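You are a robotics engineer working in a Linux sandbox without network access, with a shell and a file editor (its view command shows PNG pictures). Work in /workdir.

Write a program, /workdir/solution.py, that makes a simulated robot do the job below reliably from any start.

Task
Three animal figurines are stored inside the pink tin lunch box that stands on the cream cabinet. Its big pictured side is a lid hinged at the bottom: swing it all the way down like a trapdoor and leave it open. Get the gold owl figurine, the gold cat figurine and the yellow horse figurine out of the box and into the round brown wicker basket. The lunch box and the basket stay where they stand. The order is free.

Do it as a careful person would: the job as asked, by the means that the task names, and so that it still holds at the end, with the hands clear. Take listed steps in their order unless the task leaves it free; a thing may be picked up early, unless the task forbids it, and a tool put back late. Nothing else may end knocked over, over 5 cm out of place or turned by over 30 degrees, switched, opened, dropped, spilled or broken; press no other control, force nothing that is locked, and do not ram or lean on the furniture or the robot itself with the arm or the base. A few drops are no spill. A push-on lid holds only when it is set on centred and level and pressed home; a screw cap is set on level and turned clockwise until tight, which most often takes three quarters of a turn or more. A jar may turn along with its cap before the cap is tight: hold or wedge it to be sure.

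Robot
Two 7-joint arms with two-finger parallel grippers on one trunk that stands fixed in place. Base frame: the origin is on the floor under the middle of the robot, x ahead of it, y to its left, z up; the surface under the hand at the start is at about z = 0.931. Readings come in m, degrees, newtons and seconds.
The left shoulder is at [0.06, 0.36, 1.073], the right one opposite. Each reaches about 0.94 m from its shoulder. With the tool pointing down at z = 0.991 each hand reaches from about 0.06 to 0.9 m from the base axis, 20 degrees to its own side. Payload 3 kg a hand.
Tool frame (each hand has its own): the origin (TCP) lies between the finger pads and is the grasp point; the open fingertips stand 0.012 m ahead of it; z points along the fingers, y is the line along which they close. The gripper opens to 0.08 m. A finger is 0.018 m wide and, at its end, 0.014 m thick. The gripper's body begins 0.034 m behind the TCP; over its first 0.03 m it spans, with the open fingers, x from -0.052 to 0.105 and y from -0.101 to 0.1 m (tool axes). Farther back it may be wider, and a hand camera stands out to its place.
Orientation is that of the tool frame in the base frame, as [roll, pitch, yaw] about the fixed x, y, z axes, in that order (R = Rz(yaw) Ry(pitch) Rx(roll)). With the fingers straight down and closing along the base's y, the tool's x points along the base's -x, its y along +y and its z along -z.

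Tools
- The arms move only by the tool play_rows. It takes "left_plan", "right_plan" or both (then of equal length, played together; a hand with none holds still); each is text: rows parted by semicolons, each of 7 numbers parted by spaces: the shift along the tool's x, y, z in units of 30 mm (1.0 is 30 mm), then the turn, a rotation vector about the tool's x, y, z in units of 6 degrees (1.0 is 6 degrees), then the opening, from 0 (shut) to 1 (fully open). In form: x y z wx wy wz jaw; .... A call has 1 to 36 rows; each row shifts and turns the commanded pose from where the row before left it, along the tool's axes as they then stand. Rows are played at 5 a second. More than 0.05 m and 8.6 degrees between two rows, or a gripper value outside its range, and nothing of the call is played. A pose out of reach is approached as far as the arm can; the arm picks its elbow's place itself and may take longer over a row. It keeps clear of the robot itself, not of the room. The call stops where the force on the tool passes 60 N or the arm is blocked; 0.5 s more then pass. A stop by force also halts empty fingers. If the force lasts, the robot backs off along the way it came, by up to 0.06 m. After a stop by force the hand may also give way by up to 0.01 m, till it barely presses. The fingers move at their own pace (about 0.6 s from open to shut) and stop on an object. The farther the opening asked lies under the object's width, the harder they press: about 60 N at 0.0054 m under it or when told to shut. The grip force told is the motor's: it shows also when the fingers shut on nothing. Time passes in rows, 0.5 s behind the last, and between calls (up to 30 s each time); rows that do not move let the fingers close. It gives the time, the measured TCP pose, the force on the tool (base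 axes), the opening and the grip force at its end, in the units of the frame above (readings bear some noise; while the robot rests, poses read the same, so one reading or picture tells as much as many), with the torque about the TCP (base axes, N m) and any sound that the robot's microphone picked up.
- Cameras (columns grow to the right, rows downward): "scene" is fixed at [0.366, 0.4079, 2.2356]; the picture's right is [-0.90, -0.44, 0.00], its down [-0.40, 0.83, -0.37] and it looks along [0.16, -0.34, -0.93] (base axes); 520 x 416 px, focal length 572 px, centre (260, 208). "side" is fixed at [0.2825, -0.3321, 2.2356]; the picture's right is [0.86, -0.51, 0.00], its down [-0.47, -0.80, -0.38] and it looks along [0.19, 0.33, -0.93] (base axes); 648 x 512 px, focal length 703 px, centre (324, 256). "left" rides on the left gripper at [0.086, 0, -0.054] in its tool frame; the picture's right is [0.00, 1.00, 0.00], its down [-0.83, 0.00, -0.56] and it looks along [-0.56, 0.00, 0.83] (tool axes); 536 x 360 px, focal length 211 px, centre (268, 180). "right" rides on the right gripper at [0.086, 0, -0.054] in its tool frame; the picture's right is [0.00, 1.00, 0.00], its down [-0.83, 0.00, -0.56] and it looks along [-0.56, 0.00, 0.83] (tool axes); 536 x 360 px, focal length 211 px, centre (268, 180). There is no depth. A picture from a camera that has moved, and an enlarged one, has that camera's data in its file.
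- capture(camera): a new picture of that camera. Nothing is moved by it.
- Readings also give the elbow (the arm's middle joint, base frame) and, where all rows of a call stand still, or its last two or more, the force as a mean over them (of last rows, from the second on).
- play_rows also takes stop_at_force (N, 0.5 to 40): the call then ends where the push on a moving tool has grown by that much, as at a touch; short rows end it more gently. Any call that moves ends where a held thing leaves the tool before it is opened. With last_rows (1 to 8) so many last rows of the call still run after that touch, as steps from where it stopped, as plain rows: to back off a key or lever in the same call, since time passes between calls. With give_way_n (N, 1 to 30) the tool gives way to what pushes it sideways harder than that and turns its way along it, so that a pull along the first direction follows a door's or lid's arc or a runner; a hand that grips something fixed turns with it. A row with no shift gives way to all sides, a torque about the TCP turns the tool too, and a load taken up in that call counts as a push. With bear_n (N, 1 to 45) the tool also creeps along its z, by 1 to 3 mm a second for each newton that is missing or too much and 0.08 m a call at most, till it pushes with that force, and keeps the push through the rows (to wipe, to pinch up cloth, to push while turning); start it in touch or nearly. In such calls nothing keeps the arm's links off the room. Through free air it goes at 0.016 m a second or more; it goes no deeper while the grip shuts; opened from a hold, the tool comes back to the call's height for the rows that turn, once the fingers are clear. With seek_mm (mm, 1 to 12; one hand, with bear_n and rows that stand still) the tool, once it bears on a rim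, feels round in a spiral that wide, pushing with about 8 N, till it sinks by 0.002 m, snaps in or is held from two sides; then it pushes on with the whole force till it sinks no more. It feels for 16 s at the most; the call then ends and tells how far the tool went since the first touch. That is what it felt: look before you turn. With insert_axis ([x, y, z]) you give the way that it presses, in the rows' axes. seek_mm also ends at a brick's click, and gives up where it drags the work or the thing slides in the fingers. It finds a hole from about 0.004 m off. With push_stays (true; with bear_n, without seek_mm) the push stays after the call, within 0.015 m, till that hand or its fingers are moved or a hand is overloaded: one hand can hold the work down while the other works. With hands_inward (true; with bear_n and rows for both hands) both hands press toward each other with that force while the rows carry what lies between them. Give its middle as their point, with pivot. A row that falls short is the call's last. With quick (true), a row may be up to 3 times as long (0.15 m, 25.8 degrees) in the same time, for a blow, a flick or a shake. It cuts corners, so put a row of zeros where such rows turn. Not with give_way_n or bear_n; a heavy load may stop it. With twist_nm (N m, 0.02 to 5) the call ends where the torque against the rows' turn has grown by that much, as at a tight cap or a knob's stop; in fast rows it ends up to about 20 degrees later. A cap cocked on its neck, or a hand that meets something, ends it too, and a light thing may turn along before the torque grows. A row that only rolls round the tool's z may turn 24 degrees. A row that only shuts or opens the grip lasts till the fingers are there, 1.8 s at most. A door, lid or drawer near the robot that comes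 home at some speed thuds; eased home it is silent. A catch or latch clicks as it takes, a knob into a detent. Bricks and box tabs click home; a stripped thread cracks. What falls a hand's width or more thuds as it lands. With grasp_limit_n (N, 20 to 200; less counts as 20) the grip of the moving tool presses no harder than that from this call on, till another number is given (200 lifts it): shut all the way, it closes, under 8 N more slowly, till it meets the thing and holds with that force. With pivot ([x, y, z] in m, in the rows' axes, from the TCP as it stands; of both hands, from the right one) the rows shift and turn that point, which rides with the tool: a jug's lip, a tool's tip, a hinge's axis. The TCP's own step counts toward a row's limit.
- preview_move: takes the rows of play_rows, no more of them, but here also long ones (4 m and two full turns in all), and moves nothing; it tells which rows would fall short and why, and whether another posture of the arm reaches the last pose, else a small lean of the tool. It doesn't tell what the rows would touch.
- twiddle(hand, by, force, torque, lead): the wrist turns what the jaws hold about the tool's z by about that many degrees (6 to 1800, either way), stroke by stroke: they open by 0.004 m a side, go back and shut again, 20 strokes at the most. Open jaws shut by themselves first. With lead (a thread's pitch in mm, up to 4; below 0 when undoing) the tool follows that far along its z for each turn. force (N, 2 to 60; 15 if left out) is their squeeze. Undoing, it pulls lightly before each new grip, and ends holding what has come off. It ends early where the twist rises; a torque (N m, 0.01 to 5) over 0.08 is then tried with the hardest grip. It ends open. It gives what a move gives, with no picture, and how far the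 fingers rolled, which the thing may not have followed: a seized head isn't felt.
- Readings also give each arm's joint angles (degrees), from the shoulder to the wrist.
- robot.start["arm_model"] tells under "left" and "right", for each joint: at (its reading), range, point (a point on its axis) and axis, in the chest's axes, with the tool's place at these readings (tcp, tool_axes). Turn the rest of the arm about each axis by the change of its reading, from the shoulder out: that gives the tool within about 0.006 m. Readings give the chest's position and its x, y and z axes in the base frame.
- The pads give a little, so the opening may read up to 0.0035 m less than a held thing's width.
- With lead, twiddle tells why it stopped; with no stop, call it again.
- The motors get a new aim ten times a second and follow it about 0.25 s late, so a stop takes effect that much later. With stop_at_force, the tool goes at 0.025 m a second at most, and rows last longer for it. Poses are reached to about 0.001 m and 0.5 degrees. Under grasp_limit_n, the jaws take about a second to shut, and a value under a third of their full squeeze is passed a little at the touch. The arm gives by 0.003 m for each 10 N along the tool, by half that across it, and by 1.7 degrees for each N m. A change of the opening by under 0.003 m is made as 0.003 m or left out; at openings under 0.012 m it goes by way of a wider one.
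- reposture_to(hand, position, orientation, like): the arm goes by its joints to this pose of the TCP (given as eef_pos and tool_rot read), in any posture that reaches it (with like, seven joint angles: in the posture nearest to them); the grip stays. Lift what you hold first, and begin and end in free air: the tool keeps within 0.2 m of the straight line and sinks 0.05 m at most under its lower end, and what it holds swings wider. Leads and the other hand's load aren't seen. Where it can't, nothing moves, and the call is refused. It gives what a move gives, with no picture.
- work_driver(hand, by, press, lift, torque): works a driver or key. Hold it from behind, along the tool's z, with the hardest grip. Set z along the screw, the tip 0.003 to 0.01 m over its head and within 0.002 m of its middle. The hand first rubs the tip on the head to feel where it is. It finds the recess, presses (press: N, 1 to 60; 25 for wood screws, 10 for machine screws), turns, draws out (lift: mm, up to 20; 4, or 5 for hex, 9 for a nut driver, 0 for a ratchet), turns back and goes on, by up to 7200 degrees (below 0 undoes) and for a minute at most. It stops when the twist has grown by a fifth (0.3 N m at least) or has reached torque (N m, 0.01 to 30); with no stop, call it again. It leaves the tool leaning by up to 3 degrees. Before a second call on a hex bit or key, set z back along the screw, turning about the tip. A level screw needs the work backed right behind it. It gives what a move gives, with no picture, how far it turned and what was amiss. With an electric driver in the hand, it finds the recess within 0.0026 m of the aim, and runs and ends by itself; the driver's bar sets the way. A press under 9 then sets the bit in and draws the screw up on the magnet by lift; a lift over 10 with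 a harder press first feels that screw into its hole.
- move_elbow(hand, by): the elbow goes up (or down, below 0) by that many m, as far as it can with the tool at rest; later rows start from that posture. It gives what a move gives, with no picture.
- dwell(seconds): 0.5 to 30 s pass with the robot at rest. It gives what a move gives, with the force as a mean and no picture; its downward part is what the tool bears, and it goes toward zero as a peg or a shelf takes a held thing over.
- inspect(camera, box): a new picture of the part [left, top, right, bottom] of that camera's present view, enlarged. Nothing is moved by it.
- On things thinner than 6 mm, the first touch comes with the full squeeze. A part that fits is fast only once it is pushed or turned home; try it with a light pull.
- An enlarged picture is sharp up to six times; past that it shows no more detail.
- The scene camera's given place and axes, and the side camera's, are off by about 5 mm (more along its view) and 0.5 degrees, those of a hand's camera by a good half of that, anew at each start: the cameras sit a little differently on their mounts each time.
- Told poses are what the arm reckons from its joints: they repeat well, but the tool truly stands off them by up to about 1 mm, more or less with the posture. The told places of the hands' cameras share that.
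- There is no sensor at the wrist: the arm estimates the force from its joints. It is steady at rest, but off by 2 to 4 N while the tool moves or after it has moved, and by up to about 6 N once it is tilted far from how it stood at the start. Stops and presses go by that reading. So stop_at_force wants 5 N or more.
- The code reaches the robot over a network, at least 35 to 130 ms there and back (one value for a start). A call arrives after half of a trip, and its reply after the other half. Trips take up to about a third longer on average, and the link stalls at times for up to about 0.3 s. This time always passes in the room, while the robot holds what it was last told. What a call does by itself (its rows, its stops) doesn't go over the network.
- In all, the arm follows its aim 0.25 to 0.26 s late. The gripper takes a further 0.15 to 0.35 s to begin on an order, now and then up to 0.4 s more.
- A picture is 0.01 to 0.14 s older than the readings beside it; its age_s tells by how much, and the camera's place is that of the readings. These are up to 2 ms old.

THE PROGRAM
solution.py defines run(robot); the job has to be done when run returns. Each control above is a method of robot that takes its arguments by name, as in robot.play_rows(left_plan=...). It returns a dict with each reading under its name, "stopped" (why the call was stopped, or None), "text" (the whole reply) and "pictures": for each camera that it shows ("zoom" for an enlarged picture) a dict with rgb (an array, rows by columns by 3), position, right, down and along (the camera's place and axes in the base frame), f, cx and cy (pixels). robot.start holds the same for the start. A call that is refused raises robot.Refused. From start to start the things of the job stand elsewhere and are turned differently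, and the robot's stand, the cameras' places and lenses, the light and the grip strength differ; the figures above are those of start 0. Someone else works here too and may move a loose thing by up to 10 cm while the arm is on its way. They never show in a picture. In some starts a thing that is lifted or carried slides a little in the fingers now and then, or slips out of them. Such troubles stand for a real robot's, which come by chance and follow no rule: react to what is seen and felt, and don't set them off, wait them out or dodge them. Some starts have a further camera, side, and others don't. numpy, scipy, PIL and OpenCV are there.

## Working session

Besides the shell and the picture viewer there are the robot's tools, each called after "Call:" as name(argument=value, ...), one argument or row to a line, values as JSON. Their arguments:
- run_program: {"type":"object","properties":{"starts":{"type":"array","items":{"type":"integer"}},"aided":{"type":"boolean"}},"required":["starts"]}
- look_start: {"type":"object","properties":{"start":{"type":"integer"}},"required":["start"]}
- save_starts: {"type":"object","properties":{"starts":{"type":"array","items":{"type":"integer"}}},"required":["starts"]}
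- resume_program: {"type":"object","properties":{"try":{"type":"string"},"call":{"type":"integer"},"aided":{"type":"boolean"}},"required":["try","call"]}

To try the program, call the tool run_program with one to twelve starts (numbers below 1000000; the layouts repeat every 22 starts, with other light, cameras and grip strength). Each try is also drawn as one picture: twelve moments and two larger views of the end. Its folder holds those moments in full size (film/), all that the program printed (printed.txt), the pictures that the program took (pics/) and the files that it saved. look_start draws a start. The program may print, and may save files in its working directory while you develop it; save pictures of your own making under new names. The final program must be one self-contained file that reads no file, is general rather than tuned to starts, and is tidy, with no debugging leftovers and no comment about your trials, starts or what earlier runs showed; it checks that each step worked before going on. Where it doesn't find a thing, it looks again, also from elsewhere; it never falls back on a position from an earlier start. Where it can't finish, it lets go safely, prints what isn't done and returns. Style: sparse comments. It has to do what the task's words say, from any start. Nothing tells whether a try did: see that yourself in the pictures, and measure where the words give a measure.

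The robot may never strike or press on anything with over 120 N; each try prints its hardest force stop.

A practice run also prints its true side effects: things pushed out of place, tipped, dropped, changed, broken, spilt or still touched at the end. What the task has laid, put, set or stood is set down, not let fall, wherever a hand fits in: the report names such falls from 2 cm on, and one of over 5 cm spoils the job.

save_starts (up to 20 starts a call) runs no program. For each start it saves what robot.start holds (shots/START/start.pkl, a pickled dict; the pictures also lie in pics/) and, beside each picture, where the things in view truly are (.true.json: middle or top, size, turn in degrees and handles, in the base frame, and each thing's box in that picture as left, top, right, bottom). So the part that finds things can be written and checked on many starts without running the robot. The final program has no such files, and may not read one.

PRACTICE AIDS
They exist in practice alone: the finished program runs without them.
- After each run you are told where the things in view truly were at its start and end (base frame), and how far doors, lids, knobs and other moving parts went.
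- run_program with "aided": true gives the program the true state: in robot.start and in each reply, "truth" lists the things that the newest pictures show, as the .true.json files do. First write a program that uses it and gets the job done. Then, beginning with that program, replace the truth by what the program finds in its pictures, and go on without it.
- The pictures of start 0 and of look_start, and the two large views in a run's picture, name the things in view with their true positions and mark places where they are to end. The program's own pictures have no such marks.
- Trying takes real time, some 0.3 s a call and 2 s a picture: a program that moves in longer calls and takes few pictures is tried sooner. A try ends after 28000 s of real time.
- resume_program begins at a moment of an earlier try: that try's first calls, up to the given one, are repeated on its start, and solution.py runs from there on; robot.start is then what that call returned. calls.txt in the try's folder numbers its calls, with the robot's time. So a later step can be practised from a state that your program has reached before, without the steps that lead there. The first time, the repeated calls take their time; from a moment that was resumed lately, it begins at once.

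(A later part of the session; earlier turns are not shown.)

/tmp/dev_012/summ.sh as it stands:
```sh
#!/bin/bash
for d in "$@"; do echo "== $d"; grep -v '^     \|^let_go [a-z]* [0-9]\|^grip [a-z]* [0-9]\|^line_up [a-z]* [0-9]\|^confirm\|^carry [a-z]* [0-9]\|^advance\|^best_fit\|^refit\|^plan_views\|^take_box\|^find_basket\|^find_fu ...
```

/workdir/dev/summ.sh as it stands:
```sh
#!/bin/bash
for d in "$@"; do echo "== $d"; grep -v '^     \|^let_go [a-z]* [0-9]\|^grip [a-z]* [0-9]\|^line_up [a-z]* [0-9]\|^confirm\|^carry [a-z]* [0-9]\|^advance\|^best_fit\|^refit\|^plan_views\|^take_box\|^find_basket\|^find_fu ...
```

Call:
run_program(
  starts=[58,60,61,65,48,66,67,68,69,70],
  aided=true,
)

```text
start 58: the program ran to its end; ended at 339 s after 251 calls; force stops 0; side effects: none; picture: runs/016_start58/film.png
truly, at the start (base frame, m): lunch box lid middle [0.767, 0.081, 1.014], turned to 7.0 degrees (shut 0.0, open 90.0); owl figurine middle [0.808, 0.143, 0.97], turned -95.0 degrees; wicker basket middle [0.583, -0.144, 0.972], turned 159.0 degrees; horse figurine middle [0.81, 0.077, 0.966], turned -95.0 degrees; cat figurine middle [0.798, 0.013, 0.973], turned -95.0 degrees; compact disc case middle [0.635, 0.495, 1.304], turned -98.0 degrees; compact disc case middle [0.635, 0.495, 1.294], turned -97.0 degrees; compact disc case middle [0.635, 0.495, 1.284], turned -92.0 degrees; compact disc case middle [0.635, 0.495, 1.274], turned -97.0 degrees; paperback book middle [0.606, 0.42, 1.056], turned -5.0 degrees; paperback book middle [0.613, 0.443, 1.056], turned -5.0 degrees; paperback book middle [0.614, 0.466, 1.056], turned -5.0 degrees; paperback book middle [0.61, 0.49, 1.056], turned -5.0 degrees; paperback book middle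 [0.616, 0.514, 1.056], turned -5.0 degrees; paperback book middle [0.616, 0.538, 1.056], turned -5.0 degrees; paperback book middle [0.621, 0.562, 1.056], turned -5.0 degrees
truly, at the end (base frame, m): lunch box lid middle [0.693, 0.088, 0.931], turned to 88.2 degrees (shut 0.0, open 90.0); owl figurine middle [0.576, -0.112, 0.972], turned -84.0 degrees; wicker basket middle [0.582, -0.147, 0.972], turned 162.0 degrees; horse figurine middle [0.608, -0.145, 0.968], turned -92.0 degrees; cat figurine middle [0.576, -0.176, 0.975], turned -90.0 degrees; compact disc case middle [0.635, 0.495, 1.274], turned -97.0 degrees; compact disc case middle [0.635, 0.495, 1.284], turned -92.0 degrees; compact disc case middle [0.635, 0.495, 1.294], turned -97.0 degrees; compact disc case middle [0.635, 0.495, 1.304], turned -98.0 degrees; paperback book middle [0.606, 0.42, 1.056], turned -5.0 degrees; paperback book middle [0.613, 0.443, 1.056], turned -5.0 degrees; paperback book middle [0.61, 0.49, 1.056], turned -5.0 degrees; paperback book middle [0.614, 0.466, 1.056], turned -5.0 degrees; paperback book middle [0.616, 0.514, 1.056], turned -5.0 degrees; paperback book middle [0.616, 0.538, 1.056], turned -5.0 degrees; paperback book middle [0.621, 0.562, 1.056], turned -5.0 degrees
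truly, parts that move: lunch box lid turns from 0 (shut) to 90 (open) degrees: 7 at the start, 7 to 88.2 on the way, 88.2 at the end
events: [] cpu 54

start 60: the program crashed; ended at 418 s after 293 calls; force stops 0; side effects: none; picture: runs/016_start60/film.png
truly, at the start (base frame, m): lunch box lid middle [0.652, 0.126, 1.015], turned to 7.0 degrees (shut 0.0, open 90.0); owl figurine middle [0.687, 0.19, 0.971], turned -90.0 degrees; wicker basket middle [0.653, -0.167, 0.974], turned 17.0 degrees; horse figurine middle [0.695, 0.125, 0.967], turned -90.0 degrees; cat figurine middle [0.687, 0.06, 0.974], turned -90.0 degrees; paperback book middle [0.564, 0.479, 1.055], turned 0.0 degrees; paperback book middle [0.569, 0.502, 1.055], turned 0.0 degrees; paperback book middle [0.568, 0.525, 1.055], turned 0.0 degrees; lunch box middle [0.707, 0.125, 1.028], turned -90.0 degrees; paperback book middle [0.562, 0.549, 1.055], turned 0.0 degrees; paperback book middle [0.565, 0.574, 1.055], turned 0.0 degrees; paperback book middle [0.564, 0.597, 1.055], turned 0.0 degrees; paperback book middle [0.566, 0.622, 1.055], turned 0.0 degrees; paperback book middle [0.568, 0.645, 1.055], turned 0.0 degrees
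truly, at the end (base frame, m): lunch box lid middle [0.578, 0.126, 0.933], turned to 88.2 degrees (shut 0.0, open 90.0); owl figurine middle [0.619, -0.15, 0.972], turned -172.0 degrees; wicker basket middle [0.654, -0.166, 0.974], turned 17.0 degrees; horse figurine middle [0.661, -0.19, 0.969], turned -89.0 degrees; cat figurine middle [0.666, -0.145, 0.976], turned -100.0 degrees; lunch box middle [0.707, 0.125, 1.028], turned -90.0 degrees; paperback book middle [0.564, 0.479, 1.055], turned 0.0 degrees; paperback book middle [0.569, 0.502, 1.055], turned 0.0 degrees; paperback book middle [0.568, 0.525, 1.055], turned 0.0 degrees; paperback book middle [0.562, 0.549, 1.055], turned 0.0 degrees; paperback book middle [0.565, 0.574, 1.055], turned 0.0 degrees; paperback book middle [0.564, 0.597, 1.055], turned 0.0 degrees; paperback book middle [0.566, 0.622, 1.055], turned 0.0 degrees; paperback book middle [0.568, 0.645, 1.055], turned 0.0 degrees
truly, parts that move: lunch box lid turns from 0 (shut) to 90 (open) degrees: 7 at the start, 7 to 88.2 on the way, 88.2 at the end
events: [] cpu 105
Traceback (most recent call last):
  File "solution.py", line 2106, in run
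    try: _old(robot)
         ~~~~^^^^^^^
  File "solution.py", line 2015, in run
    job.work()
    ~~~~~~~~^^
  File "solution.py", line 1993, in work
    self.advance(name)
    ~~~~~~~~~~~~^^^^^^
  File "solution.py", line 2082, in new
    try: r=old(*a,**k)
           ~~~^^^^^^^^
  File "solution.py", line 1863, in advance
    self.watch.search(name)
    ~~~~~~~~~~~~~~~~~^^^^^^
  File "solution.py", line 1797, in search
    doubtful += [(score, figure) for score, figure in self.examine(hint.middle, 0.08)
                                                      ~~~~~~~~~~~~^^^^^^^^^^^^^^^^^^^
  File "solution.py", line 2082, in new
    try: r=old(*a,**k)
           ~~~^^^^^^^^
  File "solution.py", line 1767, in examine
    wide, close = self.two_views(target, radius, 25 if radius < 0.12 else 50)
                  ~~~~~~~~~~~~~~^^^^^^^^^^^^^^^^^^^^^^^^^^^^^^^^^^^^^^^^^^^^^
  File "solution.py", line 1702, in two_views
    hand, postures = plan_views(self.rig, self.room, self.mount, target, radius, elevation)
                     ~~~~~~~~~~^^^^^^^^^^^^^^^^^^^^^^^^^^^^^^^^^^^^^^^^^^^^^^^^^^^^^^^^^^^^
  File "solution.py", line 2082, in new
    try: r=old(*a,**k)
           ~~~^^^^^^^^
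  File "solution.py", line 1175, in plan_views
    costs -= 4 * shown.reshape(len(eyes), -1).mean(1)
                 ~~~~~~~~~~~~~^^^^^^^^^^^^^^^
ValueError: cannot reshape array of size 0 into shape (0,newaxis)

start 61: the program ran to its end; ended at 2210 s after 1495 calls; force stops 0; side effects: none; picture: runs/016_start61/film.png
truly, at the start (base frame, m): lunch box lid middle [0.771, 0.131, 1.024], turned to 7.0 degrees (shut 0.0, open 90.0); owl figurine middle [0.803, 0.197, 0.979], turned -89.0 degrees; wicker basket middle [0.806, -0.117, 0.986], turned 44.0 degrees; horse figurine middle [0.812, 0.132, 0.975], turned -89.0 degrees; cat figurine middle [0.806, 0.067, 0.982], turned -89.0 degrees; paperback book middle [0.57, 0.542, 1.068], turned 1.0 degrees; paperback book middle [0.575, 0.565, 1.068], turned 1.0 degrees; paperback book middle [0.573, 0.588, 1.068], turned 1.0 degrees; paperback book middle [0.567, 0.611, 1.068], turned 1.0 degrees
truly, at the end (base frame, m): lunch box lid middle [0.699, 0.13, 0.943], turned to 88.2 degrees (shut 0.0, open 90.0); owl figurine middle [0.824, -0.124, 0.955], turned 161.0 degrees; wicker basket middle [0.801, -0.12, 0.986], turned 42.0 degrees; horse figurine middle [0.796, -0.108, 0.962], turned 5.0 degrees; cat figurine middle [0.763, -0.118, 0.984], turned -83.0 degrees; paperback book middle [0.57, 0.542, 1.068], turned 1.0 degrees; paperback book middle [0.575, 0.565, 1.068], turned 1.0 degrees; paperback book middle [0.573, 0.588, 1.068], turned 1.0 degrees; paperback book middle [0.567, 0.611, 1.068], turned 1.0 degrees; paperback book middle [0.57, 0.636, 1.068], turned 1.0 degrees; paperback book middle [0.567, 0.659, 1.068], turned 1.0 degrees; paperback book middle [0.569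, 0.684, 1.068], turned 1.0 degrees; paperback book middle [0.571, 0.708, 1.068], turned 1.0 degrees
truly, parts that move: lunch box lid turns from 0 (shut) to 90 (open) degrees: 7 at the start, 7 to 89.7 on the way, 88.2 at the end
Not done: the owl isn't in the basket (the owl wasn't found).
events: ['#59 carry horse: stopped in row 7 (left hand): the held thing left the tool; the comman', '#127 plan_views : no clear place to look from', '#160 plan_views : no clear place to look from', "#198 grip horse: the hand didn't get to the horse", "#365 line_up horse: the horse isn't where it was", 'refused', '#412 carry cat: stopped in row 5 (right hand): the held thing left the tool; the comma', '#516 carry owl: stopped in row 4 (right hand): the held thing left the tool; the comma', "#622 grip horse: the horse wasn't gripped", "#655 grip horse: the horse wasn't gripped", '#676 plan_transfer : no way found to take the horse', "#976 advance owl: the owl wasn't found", '#1217 plan_views : no clear place to look from', "#1230 advance owl: the owl wasn't found", "#1367 advance owl: the owl wasn't found", "#1492 advance owl: the owl wasn't found"] cpu 802

start 65: the program ran to its end; ended at 438 s after 305 calls; force stops 0; side effects: none; picture: runs/016_start65/film.png
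truly, at the start (base frame, m): lunch box lid middle [0.712, 0.062, 1.01], turned to 7.0 degrees (shut 0.0, open 90.0); owl figurine middle [0.75, 0.124, 0.969], turned -95.0 degrees; wicker basket middle [0.561, -0.226, 0.971], turned -168.0 degrees; horse figurine middle [0.753, 0.059, 0.965], turned -95.0 degrees; cat figurine middle [0.742, -0.005, 0.972], turned -95.0 degrees; paperback book middle [0.551, 0.467, 1.054], turned -5.0 degrees; paperback book middle [0.557, 0.49, 1.054], turned -5.0 degrees; paperback book middle [0.558, 0.513, 1.054], turned -5.0 degrees; lunch box middle [0.766, 0.058, 1.022], turned -95.0 degrees; paperback book middle [0.554, 0.537, 1.054], turned -5.0 degrees; paperback book middle [0.559, 0.562, 1.054], turned -5.0 degrees; paperback book middle [0.559, 0.585, 1.054], turned -5.0 degrees; paperback book middle [0.564, 0.61, 1.054], turned -5.0 degrees
truly, at the end (base frame, m): lunch box lid middle [0.641, 0.07, 0.93], turned to 88.2 degrees (shut 0.0, open 90.0); owl figurine middle [0.528, -0.239, 0.971], turned -72.0 degrees; wicker basket middle [0.56, -0.226, 0.971], turned -167.0 degrees; horse figurine middle [0.57, -0.194, 0.967], turned -99.0 degrees; cat figurine middle [0.587, -0.248, 0.974], turned -123.0 degrees; paperback book middle [0.551, 0.467, 1.054], turned -5.0 degrees; paperback book middle [0.557, 0.49, 1.054], turned -5.0 degrees; paperback book middle [0.558, 0.513, 1.054], turned -5.0 degrees; paperback book middle [0.554, 0.537, 1.054], turned -5.0 degrees; paperback book middle [0.559, 0.562, 1.054], turned -5.0 degrees; paperback book middle [0.559, 0.585, 1.054], turned -5.0 degrees; paperback book middle [0.564, 0.61, 1.054], turned -5.0 degrees; paperback book middle [0.567, 0.633, 1.054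], turned -5.0 degrees
truly, parts that move: lunch box lid turns from 0 (shut) to 90 (open) degrees: 7 at the start, 7 to 88.2 on the way, 88.2 at the end
events: ['#59 carry horse: stopped in row 5 (left hand): the held thing left the tool; the comman', '#92 carry horse: stopped in row 7 (left hand): the held thing left the tool; the comman', '#181 carry cat: stopped in row 5 (right hand): the held thing left the tool; the comma', '#231 plan_transfer : the owl is hard to get at'] cpu 75

start 48: the program ran to its end; ended at 418 s after 297 calls; force stops 0; side effects: none; picture: runs/016_start48/film.png
truly, at the start (base frame, m): lunch box lid middle [0.767, 0.038, 1.017], turned to 7.0 degrees (shut 0.0, open 90.0); owl figurine middle [0.808, 0.1, 0.971], turned -94.0 degrees; wicker basket middle [0.761, -0.239, 0.972], turned -166.0 degrees; horse figurine middle [0.811, 0.035, 0.967], turned -94.0 degrees; cat figurine middle [0.799, -0.029, 0.974], turned -94.0 degrees; paperback book middle [0.608, 0.463, 1.052], turned -4.0 degrees; paperback book middle [0.614, 0.486, 1.052], turned -4.0 degrees; paperback book middle [0.615, 0.509, 1.052], turned -4.0 degrees; paperback book middle [0.611, 0.533, 1.052], turned -4.0 degrees; paperback book middle [0.616, 0.557, 1.052], turned -4.0 degrees; paperback book middle [0.616, 0.581, 1.052], turned -4.0 degrees
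truly, at the end (base frame, m): lunch box lid middle [0.691, 0.044, 0.932], turned to 88.2 degrees (shut 0.0, open 90.0); owl figurine middle [0.791, -0.244, 0.973], turned -94.0 degrees; wicker basket middle [0.758, -0.243, 0.972], turned -167.0 degrees; horse figurine middle [0.736, -0.212, 0.969], turned -95.0 degrees; cat figurine middle [0.729, -0.264, 0.976], turned -53.0 degrees; paperback book middle [0.608, 0.463, 1.052], turned -4.0 degrees; paperback book middle [0.614, 0.486, 1.052], turned -4.0 degrees; paperback book middle [0.615, 0.509, 1.052], turned -4.0 degrees; paperback book middle [0.611, 0.533, 1.052], turned -4.0 degrees; paperback book middle [0.616, 0.557, 1.052], turned -4.0 degrees; paperback book middle [0.616, 0.581, 1.052], turned -4.0 degrees; paperback book middle [0.62, 0.605, 1.052], turned -4.0 degrees
truly, parts that move: lunch box lid turns from 0 (shut) to 90 (open) degrees: 7 at the start, 7 to 88.2 on the way, 88.2 at the end
events: ["#49 line_up horse: the lunch box isn't as expected", "#74 line_up horse: the horse isn't where it was", "#246 line_up owl: the owl isn't where it was"] cpu 86

start 66: the program ran to its end; ended at 702 s after 512 calls; force stops 0; side effects: none; picture: runs/016_start66/film.png
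truly, at the start (base frame, m): lunch box lid middle [0.722, 0.188, 1.021], turned to 7.0 degrees (shut 0.0, open 90.0); owl figurine middle [0.759, 0.252, 0.976], turned -92.0 degrees; wicker basket middle [0.591, -0.178, 0.978], turned 177.0 degrees; horse figurine middle [0.765, 0.186, 0.972], turned -92.0 degrees; cat figurine middle [0.756, 0.122, 0.979], turned -92.0 degrees; paperback book middle [0.538, 0.475, 1.064], turned -2.0 degrees; paperback book middle [0.544, 0.498, 1.064], turned -2.0 degrees; paperback book middle [0.543, 0.521, 1.064], turned -2.0 degrees; paperback book middle [0.538, 0.544, 1.064], turned -2.0 degrees; paperback book middle [0.542, 0.569, 1.064], turned -2.0 degrees; paperback book middle [0.54, 0.593, 1.064], turned -2.0 degrees
truly, at the end (base frame, m): lunch box lid middle [0.647, 0.189, 0.938], turned to 88.2 degrees (shut 0.0, open 90.0); owl figurine middle [0.608, -0.175, 0.953], turned 125.0 degrees; wicker basket middle [0.595, -0.175, 0.978], turned 179.0 degrees; horse figurine middle [0.615, -0.209, 0.974], turned -68.0 degrees; cat figurine middle [0.559, -0.167, 0.981], turned -89.0 degrees; paperback book middle [0.538, 0.475, 1.064], turned -2.0 degrees; paperback book middle [0.544, 0.498, 1.064], turned -2.0 degrees; paperback book middle [0.543, 0.521, 1.064], turned -2.0 degrees; paperback book middle [0.538, 0.544, 1.064], turned -2.0 degrees; paperback book middle [0.542, 0.569, 1.064], turned -2.0 degrees; paperback book middle [0.54, 0.593, 1.064], turned -2.0 degrees; paperback book middle [0.544, 0.617, 1.064], turned -2.0 degrees; paperback book middle [0.546, 0.641, 1.064], turned -2.0 degrees
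truly, parts that move: lunch box lid turns from 0 (shut) to 90 (open) degrees: 7 at the start, 7 to 88.2 on the way, 88.2 at the end
events: ['#216 carry owl: stopped in row 4 (left hand): the held thing left the tool; the comman', '#324 carry owl: stopped in row 5 (left hand): the held thing left the tool; the comman', '#509 plan_views : no clear place to look from'] cpu 203

start 67: the program ran to its end; ended at 303 s after 213 calls; force stops 0; side effects: none; picture: runs/016_start67/film.png
truly, at the start (base frame, m): lunch box lid middle [0.695, 0.133, 1.018], turned to 7.0 degrees (shut 0.0, open 90.0); owl figurine middle [0.737, 0.194, 0.971], turned -96.0 degrees; wicker basket middle [0.615, -0.194, 0.975], turned 30.0 degrees; horse figurine middle [0.738, 0.128, 0.968], turned -96.0 degrees; cat figurine middle [0.723, 0.065, 0.974], turned -96.0 degrees; paperback book middle [0.602, 0.498, 1.06], turned -6.0 degrees; paperback book middle [0.609, 0.521, 1.06], turned -6.0 degrees; paperback book middle [0.61, 0.544, 1.06], turned -6.0 degrees; paperback book middle [0.607, 0.568, 1.06], turned -6.0 degrees; lunch box middle [0.75, 0.127, 1.031], turned -96.0 degrees; paperback book middle [0.613, 0.592, 1.06], turned -6.0 degrees
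truly, at the end (base frame, m): lunch box lid middle [0.62, 0.141, 0.934], turned to 88.2 degrees (shut 0.0, open 90.0); owl figurine middle [0.641, -0.175, 0.973], turned -96.0 degrees; wicker basket middle [0.615, -0.194, 0.975], turned 30.0 degrees; horse figurine middle [0.628, -0.223, 0.969], turned -94.0 degrees; cat figurine middle [0.582, -0.184, 0.976], turned -96.0 degrees; paperback book middle [0.602, 0.498, 1.06], turned -6.0 degrees; paperback book middle [0.609, 0.521, 1.06], turned -6.0 degrees; paperback book middle [0.61, 0.544, 1.06], turned -6.0 degrees; paperback book middle [0.607, 0.568, 1.06], turned -6.0 degrees; paperback book middle [0.613, 0.592, 1.06], turned -6.0 degrees; paperback book middle [0.614, 0.615, 1.06], turned -6.0 degrees
truly, parts that move: lunch box lid turns from 0 (shut) to 90 (open) degrees: 7 at the start, 7 to 88.2 on the way, 88.2 at the end
events: [] cpu 47

start 68: the program ran to its end; ended at 343 s after 228 calls; force stops 0; side effects: none; picture: runs/016_start68/film.png
truly, at the start (base frame, m): lunch box lid middle [0.581, 0.17, 1.016], turned to 7.0 degrees (shut 0.0, open 90.0); owl figurine middle [0.612, 0.237, 0.97], turned -86.0 degrees; wicker basket middle [0.551, -0.086, 0.975], turned -165.0 degrees; horse figurine middle [0.625, 0.173, 0.966], turned -86.0 degrees; cat figurine middle [0.622, 0.108, 0.973], turned -86.0 degrees; compact disc case middle [0.543, 0.598, 1.309], turned -89.0 degrees; compact disc case middle [0.543, 0.598, 1.298], turned -88.0 degrees; compact disc case middle [0.543, 0.598, 1.286], turned -83.0 degrees; compact disc case middle [0.543, 0.598, 1.275], turned -87.0 degrees; paperback book middle [0.527, 0.52, 1.058], turned 4.0 degrees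; paperback book middle [0.53, 0.543, 1.058], turned 4.0 degrees; paperback book middle [0.527, 0.566, 1.058], turned 4.0 degrees; lunch box middle [0.638, 0.174, 1.029], turned -86.0 degrees; paperback book middle [0.519, 0.589, 1.058], turned 4.0 degrees; paperback book middle [0.521, 0.614, 1.058], turned 4.0 degrees; paperback book middle [0.517, 0.637, 1.058], turned 4.0 degrees
truly, at the end (base frame, m): lunch box lid middle [0.506, 0.164, 0.932], turned to 88.2 degrees (shut 0.0, open 90.0); owl figurine middle [0.493, -0.065, 0.972], turned -124.0 degrees; wicker basket middle [0.532, -0.077, 0.975], turned -162.0 degrees; horse figurine middle [0.553, -0.11, 0.968], turned -75.0 degrees; cat figurine middle [0.525, -0.096, 0.949], turned -32.0 degrees; paperback book middle [0.527, 0.52, 1.058], turned 4.0 degrees; compact disc case middle [0.543, 0.598, 1.275], turned -87.0 degrees; compact disc case middle [0.543, 0.598, 1.286], turned -83.0 degrees; compact disc case middle [0.543, 0.598, 1.298], turned -88.0 degrees; compact disc case middle [0.543, 0.598, 1.309], turned -89.0 degrees; paperback book middle [0.53, 0.543, 1.058], turned 4.0 degrees; paperback book middle [0.527, 0.566, 1.058], turned 4.0 degrees; paperback book middle [0.519, 0.589, 1.058], turned 4.0 degrees; paperback book middle [0.521, 0.614, 1.058], turned 4.0 degrees; paperback book middle [0.517, 0.637, 1.058], turned 4.0 degrees; paperback book middle [0.518, 0.662, 1.058], turned 4.0 degrees
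truly, parts that move: lunch box lid turns from 0 (shut) to 90 (open) degrees: 7 at the start, 7 to 88.2 on the way, 88.2 at the end
events: ['#138 carry cat: stopped in row 5 (left hand): the held thing left the tool; the comman'] cpu 77

start 69: the program ran to its end; ended at 316 s after 227 calls; force stops 0; side effects: none; picture: runs/016_start69/film.png
truly, at the start (base frame, m): lunch box lid middle [0.623, 0.225, 1.031], turned to 7.2 degrees (shut 0.0, open 90.0); owl figurine middle [0.658, 0.29, 0.982], turned -90.0 degrees; wicker basket middle [0.823, -0.026, 0.986], turned -151.0 degrees; horse figurine middle [0.658, 0.225, 0.978], turned -90.0 degrees; cat figurine middle [0.659, 0.16, 0.985], turned -90.0 degrees; compact disc case middle [0.563, 0.654, 1.319], turned -93.0 degrees; compact disc case middle [0.563, 0.654, 1.309], turned -91.0 degrees; compact disc case middle [0.563, 0.654, 1.299], turned -87.0 degrees; paperback book middle [0.542, 0.577, 1.071], turned 0.0 degrees; paperback book middle [0.546, 0.6, 1.071], turned 0.0 degrees; paperback book middle [0.545, 0.624, 1.071], turned 0.0 degrees; lunch box middle [0.68, 0.225, 1.045], turned -90.0 degrees; paperback book middle [0.539, 0.647, 1.071], turned 0.0 degrees
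truly, at the end (base frame, m): lunch box lid middle [0.546, 0.224, 0.946], turned to 88.2 degrees (shut 0.0, open 90.0); owl figurine middle [0.839, 0.004, 0.984], turned -74.0 degrees; wicker basket middle [0.823, -0.026, 0.986], turned -151.0 degrees; horse figurine middle [0.84, -0.055, 0.98], turned -83.0 degrees; cat figurine middle [0.793, -0.018, 0.987], turned -69.0 degrees; paperback book middle [0.542, 0.577, 1.071], turned 0.0 degrees; paperback book middle [0.546, 0.6, 1.071], turned 0.0 degrees; paperback book middle [0.545, 0.624, 1.071], turned 0.0 degrees; compact disc case middle [0.563, 0.654, 1.289], turned -91.0 degrees; compact disc case middle [0.563, 0.654, 1.299], turned -87.0 degrees; compact disc case middle [0.563, 0.654, 1.309], turned -91.0 degrees; compact disc case middle [0.563, 0.654, 1.319], turned -93.0 degrees; paperback book middle [0.539, 0.647, 1.071], turned 0.0 degrees; paperback book middle [0.542, 0.672, 1.071], turned 0.0 degrees; paperback book middle [0.54, 0.695, 1.071], turned 0.0 degrees; paperback book middle [0.542, 0.72, 1.071], turned 0.0 degrees
truly, parts that move: lunch box lid turns from 0 (shut) to 90 (open) degrees: 7.2 at the start, 7.2 to 88.2 on the way, 88.2 at the end
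events: [] cpu 52

start 70: the program ran to its end; ended at 344 s after 246 calls; force stops 0; side effects: none; picture: runs/016_start70/film.png
truly, at the start (base frame, m): lunch box lid middle [0.767, 0.038, 1.017], turned to 7.0 degrees (shut 0.0, open 90.0); owl figurine middle [0.808, 0.1, 0.971], turned -94.0 degrees; wicker basket middle [0.76, -0.239, 0.972], turned -166.0 degrees; horse figurine middle [0.811, 0.035, 0.967], turned -94.0 degrees; cat figurine middle [0.799, -0.03, 0.974], turned -94.0 degrees; lunch box middle [0.824, 0.034, 1.03], turned -94.0 degrees
truly, at the end (base frame, m): lunch box lid middle [0.691, 0.044, 0.932], turned to 88.2 degrees (shut 0.0, open 90.0); owl figurine middle [0.73, -0.251, 0.973], turned -95.0 degrees; wicker basket middle [0.761, -0.239, 0.972], turned -166.0 degrees; horse figurine middle [0.77, -0.211, 0.969], turned -92.0 degrees; cat figurine middle [0.778, -0.269, 0.976], turned -90.0 degrees
truly, parts that move: lunch box lid turns from 0 (shut) to 90 (open) degrees: 7 at the start, 7 to 88.2 on the way, 88.2 at the end
events: [] cpu 65
```

```bash
cd /workdir; dev/summ.sh runs/016_start60 | tail -22; dev/summ.sh runs/016_start48 | head -30; dev/summ.sh runs/016_start68 | tail -20
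```

```text
  File "solution.py", line 1993, in work
    self.advance(name)
    ~~~~~~~~~~~~^^^^^^
  File "solution.py", line 2082, in new
    try: r=old(*a,**k)
  File "solution.py", line 1863, in advance
    self.watch.search(name)
    ~~~~~~~~~~~~~~~~~^^^^^^
  File "solution.py", line 1797, in search
    doubtful += [(score, figure) for score, figure in self.examine(hint.middle, 0.08)
  File "solution.py", line 2082, in new
    try: r=old(*a,**k)
  File "solution.py", line 1767, in examine
    wide, close = self.two_views(target, radius, 25 if radius < 0.12 else 50)
  File "solution.py", line 1702, in two_views
    hand, postures = plan_views(self.rig, self.room, self.mount, target, radius, elevation)
  File "solution.py", line 2082, in new
    try: r=old(*a,**k)
  File "solution.py", line 1175, in plan_views
    costs -= 4 * shown.reshape(len(eyes), -1).mean(1)
ValueError: cannot reshape array of size 0 into shape (0,newaxis)

== runs/016_start48
survey  7.1s box err [-1.4  0.1 -1.2  0.3 -1.9 -0.1] true [0.778 0.037] basket err [-1.   3.8 -1.2 -1.4 -4. ] true [0.761, -0.239]
plan_lid  0.2s ((10, 0.075, 1), 'left')
find_figure  1.7s 0.56 cat err [ 7.7 -7.  -4.3] 110deg
find_figure  2.1s 0.51 horse err [-1.4  0.1 -3.2] 1deg
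find_figure  3.5s 0.51 owl err [ 1.9  1.6 -0.1] 175deg
examine (array([0.8  , 0.037, 0.929]), 0.11) 9.5s []
plan_transfer  0.9s hand left lean 70 w 0.0110 open 0.0310 fall 0.000 cost -0.6 LID goal [0.641 0.003 1.001]
line_up horse TROUBLE the lunch box isn't as expected
survey  3.3s box err [ 1.1  0.9 -3.2  0.2  0.3 -0.2] true [0.779 0.037] basket err [-0.1 -1.2 -3.2 -0.6  1.6] true [0.761, -0.239]
plan_transfer  0.9s hand left lean 70 w 0.0110 open 0.0310 fall 0.000 cost -1.1 LID goal [0.627 0.003 0.997]
compare  0.1s 0.27 horse err [-12.9   1.9  -1.3] 3deg | prior horse err [-14.    2.3  -1.1] 1deg
line_up horse TROUBLE the horse isn't where it was
compare  0.1s 0.15 cat err [-4.4 -4.2 -1.6] 110deg | prior cat err [-4.8 -4.8 -2.2] 111deg
compare  0.1s 0.31 owl err [-10.7   3.1   1.7] 167deg | prior owl err [-10.9   3.8   1.9] 175deg
find_figure  1.9s 0.56 cat err [ 8.6 -6.2 -4.6] 112deg
find_figure  4.1s 0.55 horse err [ 3.1 -1.5 -0.8] 7deg
examine (array([0.8  , 0.036, 0.927]), 0.11) 8.7s []
plan_transfer  0.8s hand left lean 80 w 0.0110 open 0.0310 fall 0.000 cost 1.0 LID goal [0.632 0.002 1.003]
compare  0.1s 0.57 horse err [ 2.4 -1.2 -0.9] 6deg | prior horse err [ 3.1 -1.5 -0.8] 7deg
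compare  0.1s 0.54 horse err [ 1.6 -0.7  1.3] 6deg | prior horse err [ 1.2 -0.6  1.2] 7deg
plan_transfer  0.8s hand right lean 10 w 0.0110 open 0.0310 fall 0.000 cost 0.4 BASKET goal [ 0.727 -0.211  0.994]
compare  0.1s 0.67 horse err [ 3.5 -0.1  1.4] 7deg | prior horse err [ 1.2 -0.6  1.2] 7deg
compare  0.1s 0.63 horse err [ 4.5 -1.8 -0.4] 6deg | prior horse err [ 3.2 -2.8 -0.6] 6deg
plan_transfer  3.0s hand right lean 50 w 0.0292 open 0.0332 fall 0.000 cost 4.9 LID goal [0.652 0.001 1.004]
compare  0.1s 0.49 cat err [10.4 -6.6 -4.9] 113deg | prior cat err [ 8.6 -6.2 -4.6] 112deg
compare  0.1s 0.47 cat err [ 9.1 -3.6 -4.1] 119deg | prior cat err [ 8.8 -3.5 -4. ] 113deg
plan_transfer  2.0s hand right lean 10 w 0.0292 open 0.0492 fall 0.000 cost 0.3 BASKET goal [ 0.74  -0.266  0.994]
compare  0.1s 0.52 cat err [ 6.8 -5.  -3.8] 103deg | prior cat err [ 8.8 -3.5 -4. ] 113deg
compare  0.1s 0.15 cat err [11.9  5.6 -3.6] 112deg | prior cat err [11.1  5.3 -3.8] 110deg
plan_transfer  2.9s hand left lean 0 w 0.0293 open 0.0493 fall 0.000 cost 0.2 BASKET goal [ 0.573 -0.066  0.995]
compare  0.1s 0.50 cat err [ 3.2  0.6 -1.3] 9deg | prior cat err [ 3.6  1.4 -1.1] 2deg
carry cat TROUBLE stopped in row 5 (left hand): the held thing left the tool; the commanded pose is now the measured one
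compare  0.1s 0.15 horse err [-9.1  3.1  1.1] 12deg | prior horse err [-10.4   3.6   1.4] 9deg
find_figure  4.2s 0.80 cat lying? est [ 0.534 -0.091  0.954] up -0.22 true [0.528, -0.098, 0.949] tilt 97
find_figure  4.1s 0.42 horse lying? est [ 0.534 -0.095  0.962] up -0.09 true [0.555, -0.112, 0.968] tilt 0
examine (array([ 0.576, -0.066,  1.092]), 0.19) 11.5s [(np.float64(0.8013636325159573), Figure(name='cat', frame=array([[-0.4583,  0.6161, -0.6406,  0.5573],
find_figure  3.7s 0.80 cat lying? est [ 0.535 -0.091  0.951] up -0.13 true [0.528, -0.098, 0.949] tilt 97
find_figure  5.0s 0.47 horse err [ 2.6 -0.3 -2.3] 4deg
examine (array([ 0.534, -0.091,  0.954]), 0.08) 10.1s []
plan_transfer  3.8s hand left lean 50 w 0.0337 open 0.0417 fall 0.000 cost 2.7 LID goal [0.469 0.117 1.   ]
compare  0.1s 0.40 owl err [ 5.   2.7 -3.9] 26deg | prior owl err [ 2.8  3.2 -3.5] 25deg
compare  0.1s 0.50 owl err [ 3.1 -1.1 -0.6] 17deg | prior owl err [ 3.6 -0.8 -0.8] 22deg
plan_transfer  2.9s hand left lean 0 w 0.0337 open 0.0537 fall 0.000 cost 1.8 BASKET goal [ 0.497 -0.068  0.995]
compare  0.1s 0.66 owl err [ 1.8  0.4 -0.4] 9deg | prior owl err [ 3.6 -0.8 -0.8] 22deg
compare  0.1s 0.30 owl err [ 3.8 -0.8 -1.2] 17deg | prior owl err [ 4.5 -1.8 -1.4] 23deg
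compare  0.1s 0.68 cat lying? est [ 0.533 -0.088  0.951] up -0.11 true [0.525, -0.096, 0.949] tilt 97 | prior cat lying? est [ 0.531 -0.087  0.951] up -0.13 true [0.525, 
compare  0.1s 0.47 horse err [ 2.3 -0.4 -2. ] 1deg | prior horse err [ 0.8  1.8 -2.3] 4deg
find_figure  3.9s 0.48 owl err [ 0.6 -0.5 -1.9] 1deg
examine (array([ 0.532, -0.076,  0.923]), 0.09) 6.6s []
```

```bash
cd /workdir && dev/summ.sh runs/016_start61 | head -110 | cut -c1-150
```

```text
== runs/016_start61
survey  5.2s box err [ 0.4  0.8 -1.7 -0.2  0.8 -0. ] true [0.781 0.131] basket err [-0.2 -0.6 -1.7 -1.1  2.1] true [0.806, -0.117]
plan_lid  0.2s ((10, -0.075, 1), 'left')
find_figure  1.7s 0.69 cat err [ 0.4 -0.2  0.3] 0deg
find_figure  3.8s 0.47 horse err [-0.9 -0.  -0.2] 0deg
find_figure  2.2s 0.58 owl err [0.4 0.5 0.1] 1deg
examine (array([0.802, 0.132, 0.939]), 0.11) 8.6s []
plan_transfer  0.8s hand left lean 75 w 0.0109 open 0.0309 fall 0.000 cost 0.1 LID goal [0.641 0.085 1.009]
compare  0.1s 0.67 horse err [-1.8 -0.2 -0.8] 0deg | prior horse err [-0.9 -0.  -0.2] 0deg
carry horse TROUBLE stopped in row 7 (left hand): the held thing left the tool; the commanded pose is now the measured one
compare  0.1s 0.77 cat err [ 1.2 -0.6 -0.7] 3deg | prior cat err [ 0.4 -0.2  0.3] 0deg
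compare  0.1s 0.65 owl err [ 1.4  0.4 -1.2] 2deg | prior owl err [0.4 0.5 0.1] 1deg
find_figure  4.5s 0.34 horse lying? est [0.706 0.122 0.976] up 0.40 true [0.702, 0.13, 0.968] tilt 74
examine (array([0.736, 0.13 , 0.999]), 0.19) 5.1s [(np.float64(0.3427022990570633), Figure(name='horse', frame=array([[ 0.5224, -0.1485, -0.8396,  0.7
find_figure  4.2s 0.20 horse lying? est [0.755 0.148 0.956] up -0.14 true [0.702, 0.13, 0.968] tilt 74
examine (array([0.706, 0.122, 0.976]), 0.08) 4.6s []
compare  0.1s 0.71 cat err [ 0.5 -0.4  0. ] 1deg | prior cat err [ 1.2 -0.6 -0.7] 3deg
compare  0.1s 0.57 owl err [ 0.7  0.3 -0.2] 1deg | prior owl err [ 1.4  0.4 -1.2] 2deg
find_figure  3.9s 0.40 horse lying? est [0.704 0.132 0.973] up 0.30 true [0.702, 0.13, 0.968] tilt 74
examine (array([0.802, 0.132, 0.939]), 0.11) 5.0s [(np.float64(0.40315006395105235), Figure(name='horse', frame=array([[-0.1409,  0.2668, -0.9534,  0.
find_figure  5.0s 0.42 horse lying? est [0.707 0.135 0.973] up 0.29 true [0.702, 0.13, 0.968] tilt 74
examine (array([0.704, 0.132, 0.973]), 0.08) 6.9s [(np.float64(0.416564812176518), Figure(name='horse', frame=array([[-0.2794,  0.0909, -0.9559,  0.74
find_figure  4.2s 0.16 horse lying? est [ 0.914 -0.075  0.949] up -0.17 true [0.702, 0.13, 0.968] tilt 74
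examine (array([ 0.806, -0.117,  0.934]), 0.09) 4.9s []
find_figure  4.8s 0.32 horse lying? est [1.003 0.404 0.972] up 0.90 true [0.702, 0.13, 0.968] tilt 74
examine (array([0.85 , 0.194, 0.934]), 0.22) 7.8s [(np.float64(0.31621838795500695), Figure(name='horse', frame=array([[-0.1407, -0.8868, -0.4403,  1.
examine (array([1.003, 0.404, 0.972]), 0.08) 0.0s []
find_figure  4.4s 0.33 horse lying? est [0.714 0.129 0.964] up -0.79 true [0.702, 0.13, 0.968] tilt 74
examine (array([0.58 , 0.19 , 0.934]), 0.22) 6.4s [(np.float64(0.33195182206884843), Figure(name='horse', frame=array([[-0.79  , -0.0886, -0.6066,  0.
find_figure  4.8s 0.20 horse lying? est [0.765 0.152 0.956] up -0.17 true [0.702, 0.13, 0.968] tilt 74
examine (array([0.714, 0.129, 0.964]), 0.08) 7.6s []
compare  0.1s 0.78 cat err [ 1.2  0.  -0.9] 1deg | prior cat err [ 0.5 -0.4  0. ] 1deg
find_figure  4.4s 0.35 horse lying? est [1.008 0.023 0.946] up -0.24 true [0.702, 0.13, 0.968] tilt 74
examine (array([ 0.855, -0.083,  0.934]), 0.22) 5.6s [(np.float64(0.35159100336757604), Figure(name='horse', frame=array([[-0.8124,  0.5255,  0.2527, 
examine (array([1.008, 0.023, 0.946]), 0.08) 0.0s []
find_figure  4.5s 0.51 horse lying? est [0.707 0.123 0.972] up 0.32 true [0.702, 0.13, 0.968] tilt 74
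examine (array([ 0.585, -0.088,  0.934]), 0.22) 8.9s [(np.float64(0.5068901411453033), Figure(name='horse', frame=array([[-0.4412,  0.1054, -0.8912,  
find_figure  4.7s 0.32 horse lying? est [0.707 0.119 0.97 ] up 0.22 true [0.702, 0.13, 0.968] tilt 74
examine (array([0.707, 0.123, 0.972]), 0.08) 6.6s [(np.float64(0.3207147658570149), Figure(name='horse', frame=array([[-0.483 ,  0.0816, -0.8718,  0.7
plan_transfer  6.8s hand left lean 28 w 0.0163 open 0.0243 fall 0.016 cost 10.7 BASKET goal [ 0.797 -0.092  1.018]
compare  0.1s 0.46 horse lying? est [0.707 0.136 0.972] up 0.31 true [0.702, 0.13, 0.968] tilt 74 | prior horse lying? est [0.707 0.135 0.973] up 0.29
grip horse TROUBLE the hand didn't get to the horse
compare  0.1s 0.70 cat err [ 1.1 -1.4 -0.8] 2deg | prior cat err [ 1.2  0.  -0.9] 1deg
compare  0.1s 0.62 owl err [ 1.1 -0.4 -0.8] 2deg | prior owl err [ 0.7  0.3 -0.2] 1deg
find_figure  4.9s 0.39 horse lying? est [0.702 0.136 0.978] up 0.25 true [0.702, 0.13, 0.968] tilt 74
examine (array([0.707, 0.136, 0.972]), 0.19) 7.0s [(np.float64(0.3930850197824351), Figure(name='horse', frame=array([[-0.207 ,  0.168 , -0.9638,  0.7
find_figure  4.5s 0.22 horse lying? est [0.768 0.142 0.957] up -0.19 true [0.702, 0.13, 0.968] tilt 74
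examine (array([0.702, 0.136, 0.978]), 0.08) 6.9s []
compare  0.1s 0.74 cat err [ 0.4 -0.6  0.1] 1deg | prior cat err [ 1.1 -1.4 -0.8] 2deg
compare  0.1s 0.60 owl err [ 0.8  0.3 -0.3] 1deg | prior owl err [ 1.1 -0.4 -0.8] 2deg
find_figure  5.0s 0.38 horse lying? est [0.708 0.124 0.969] up 0.23 true [0.702, 0.13, 0.968] tilt 74
examine (array([0.804, 0.133, 0.939]), 0.11) 7.1s [(np.float64(0.38400903673297715), Figure(name='horse', frame=array([[-0.395 ,  0.0235, -0.9184,  0.
find_figure  4.2s 0.32 horse lying? est [0.709 0.136 0.964] up 0.07 true [0.702, 0.13, 0.968] tilt 74
examine (array([0.708, 0.124, 0.969]), 0.08) 4.8s [(np.float64(0.3182359085476518), Figure(name='horse', frame=array([[-0.12  ,  0.0183, -0.9926,  0.7
find_figure  4.1s 0.03 horse lying? est [ 0.874 -0.016  0.969] up 1.00 true [0.702, 0.13, 0.968] tilt 74
examine (array([ 0.807, -0.119,  0.934]), 0.09) 4.8s []
find_figure  4.4s 0.46 horse lying? est [0.704 0.128 0.974] up 0.38 true [0.702, 0.13, 0.968] tilt 74
examine (array([0.58 , 0.19 , 0.934]), 0.22) 6.7s [(np.float64(0.45914155091362135), Figure(name='horse', frame=array([[ 0.3817, -0.0639, -0.9221,  0.
find_figure  4.4s 0.20 horse lying? est [0.713 0.137 0.956] up -0.19 true [0.702, 0.13, 0.968] tilt 74
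examine (array([0.704, 0.128, 0.974]), 0.08) 6.6s []
compare  0.1s 0.78 cat err [-1.  -1.  -0.6] 1deg | prior cat err [ 0.4 -0.6  0.1] 1deg
compare  0.1s 0.66 owl err [-0.3 -0.7 -0.6] 1deg | prior owl err [ 0.8  0.3 -0.3] 1deg
find_figure  4.0s 0.40 horse lying? est [0.704 0.129 0.968] up 0.17 true [0.702, 0.13, 0.968] tilt 74
examine (array([0.85 , 0.194, 0.934]), 0.22) 6.7s [(np.float64(0.40273201432938915), Figure(name='horse', frame=array([[ 0.0758, -0.1905, -0.9787,  0.
find_figure  4.4s 0.32 horse lying? est [0.707 0.121 0.969] up 0.21 true [0.702, 0.13, 0.968] tilt 74
examine (array([0.704, 0.129, 0.968]), 0.08) 6.2s [(np.float64(0.3243384543685693), Figure(name='horse', frame=array([[-0.4448,  0.0599, -0.8936,  0.7
find_figure  4.5s 0.49 horse lying? est [0.708 0.121 0.974] up 0.36 true [0.702, 0.13, 0.968] tilt 74
examine (array([ 0.585, -0.088,  0.934]), 0.22) 8.9s [(np.float64(0.48968230602812807), Figure(name='horse', frame=array([[-0.5104,  0.1389, -0.8486, 
find_figure  4.7s 0.32 horse lying? est [0.706 0.121 0.967] up 0.15 true [0.702, 0.13, 0.968] tilt 74
examine (array([0.708, 0.121, 0.974]), 0.08) 6.5s [(np.float64(0.32162650781299107), Figure(name='horse', frame=array([[-0.3967,  0.0883, -0.9137,  0.
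compare  0.1s 0.73 cat err [ 0.8  0.2 -1.1] 5deg | prior cat err [-1.  -1.  -0.6] 1deg
find_figure  4.5s 0.32 horse lying? est [0.999 0.015 0.965] up -0.54 true [0.702, 0.13, 0.968] tilt 74
examine (array([ 0.855, -0.083,  0.934]), 0.22) 5.5s [(np.float64(0.3181428823893772), Figure(name='horse', frame=array([[ 0.3016,  0.5415,  0.7848,  
find_figure  5.0s 0.32 horse lying? est [ 1.068 -0.03   0.956] up -0.06 true [0.702, 0.13, 0.968] tilt 74
examine (array([0.999, 0.015, 0.965]), 0.08) 6.5s [(np.float64(0.3158901053830899), Figure(name='horse', frame=array([[-0.5437,  0.8387, -0.0317,  1.0
plan_transfer  6.5s hand right lean 47 w 0.0154 open 0.0234 fall 0.006 cost 8.1 BASKET goal [ 0.789 -0.109  1.009]
compare  0.1s 0.21 horse lying? est [0.708 0.121 0.969] up 0.21 true [0.702, 0.13, 0.968] tilt 74 | prior horse lying? est [0.707 0.121 0.969] up 0.21
line_up horse TROUBLE the horse isn't where it was
plan_transfer  2.9s hand left lean 50 w 0.0274 open 0.0354 fall 0.000 cost 2.6 LID goal [0.655 0.085 1.01 ]
compare  0.1s 0.76 cat err [ 1.3 -0.3  0.1] 6deg | prior cat err [ 0.8  0.2 -1.1] 5deg
compare  0.0s 0.69 cat err [0.6 0.5 0.6] 6deg | prior cat err [0.4 0.9 0.2] 5deg
plan_transfer  1.7s hand right lean 0 w 0.0274 open 0.0474 fall 0.003 cost 1.9 BASKET goal [ 0.772 -0.119  1.005]
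   !! reposture_to was refused: it found no way there; nothing moved
compare  0.1s 0.77 cat err [0.4 0.6 0.7] 3deg | prior cat err [0.4 0.9 0.2] 5deg
carry cat TROUBLE stopped in row 5 (right hand): the held thing left the tool; the commanded pose is now the measured one
compare  0.1s 0.64 owl err [ 1.2 -1.6 -0.8] 1deg | prior owl err [-0.3 -0.7 -0.6] 1deg
find_figure  2.1s 0.81 cat err [-0.1 -0.1  0.2] 2deg
find_figure  4.2s 0.43 horse lying? est [0.633 0.07  0.982] up 1.00 true [0.702, 0.13, 0.968] tilt 74
examine (array([0.66 , 0.085, 1.098]), 0.19) 8.8s [(np.float64(0.8070993633059473), Figure(name='cat', frame=array([[-0.9998,  0.0146,  0.0135,  0.634
find_figure  2.2s 0.86 cat err [0.5 0.4 0.9] 2deg
find_figure  4.9s 0.26 horse lying? est [0.722 0.131 0.957] up -0.15 true [0.702, 0.13, 0.968] tilt 74
examine (array([0.635, 0.071, 0.981]), 0.08) 7.7s []
plan_transfer  1.8s hand right lean 10 w 0.0276 open 0.0476 fall 0.000 cost 0.9 BASKET goal [ 0.77  -0.12   1.007]
compare  0.1s 0.74 cat err [0.  0.4 1.2] 1deg | prior cat err [0.5 0.4 0.9] 2deg
compare  0.1s 0.20 cat err [ 5.7 -1.7  1.2] 1deg | prior cat err [ 7.4 -3.1  1.2] 5deg
find_figure  2.2s 0.74 cat err [-1.   0.  -1.2] 0deg
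find_figure  4.4s 0.22 horse lying? est [ 0.907 -0.04   0.949] up -0.20 true [0.702, 0.13, 0.968] tilt 74
examine (array([ 0.801, -0.118,  0.934]), 0.09) 7.1s []
plan_transfer  2.3s hand left lean 80 w 0.0322 open 0.0402 fall 0.000 cost 2.9 LID goal [0.66  0.086 1.008]
compare  0.1s 0.56 owl err [-0.1 -0.3 -1. ] 1deg | prior owl err [ 1.2 -1.6 -0.8] 1deg
compare  0.1s 0.63 owl err [-2.  -1.1  1.7] 4deg | prior owl err [-2.1 -2.3  1.5] 5deg
plan_transfer  1.9s hand right lean 10 w 0.0322 open 0.0522 fall 0.003 cost 2.3 BASKET goal [ 0.804 -0.149  1.008]
compare  0.1s 0.70 owl err [-1.2 -0.9  0.8] 3deg | prior owl err [-2.1 -2.3  1.5] 5deg
carry owl TROUBLE stopped in row 4 (right hand): the held thing left the tool; the commanded pose is now the measured one
find_figure  4.2s 0.34 horse lying? est [0.74  0.116 0.973] up 0.39 true [0.733, 0.122, 0.967] tilt 74
find_figure  3.3s 0.52 owl lying? est [0.596 0.018 0.954] up -0.14 true [0.592, 0.021, 0.95] tilt 101
examine (array([0.663, 0.087, 1.066]), 0.19) 8.0s [(np.float64(0.34269417211186043), Figure(name='horse', frame=array([[-0.6615,  0.3785, -0.6474,  0.
find_figure  4.0s 0.18 horse lying? est [0.727 0.12  0.968] up -0.34 true [0.733, 0.122, 0.967] tilt 74
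find_figure  3.5s 0.55 owl lying? est [0.596 0.016 0.952] up -0.10 true [0.592, 0.021, 0.95] tilt 101
examine (array([0.596, 0.018, 0.954]), 0.08) 8.2s []
```

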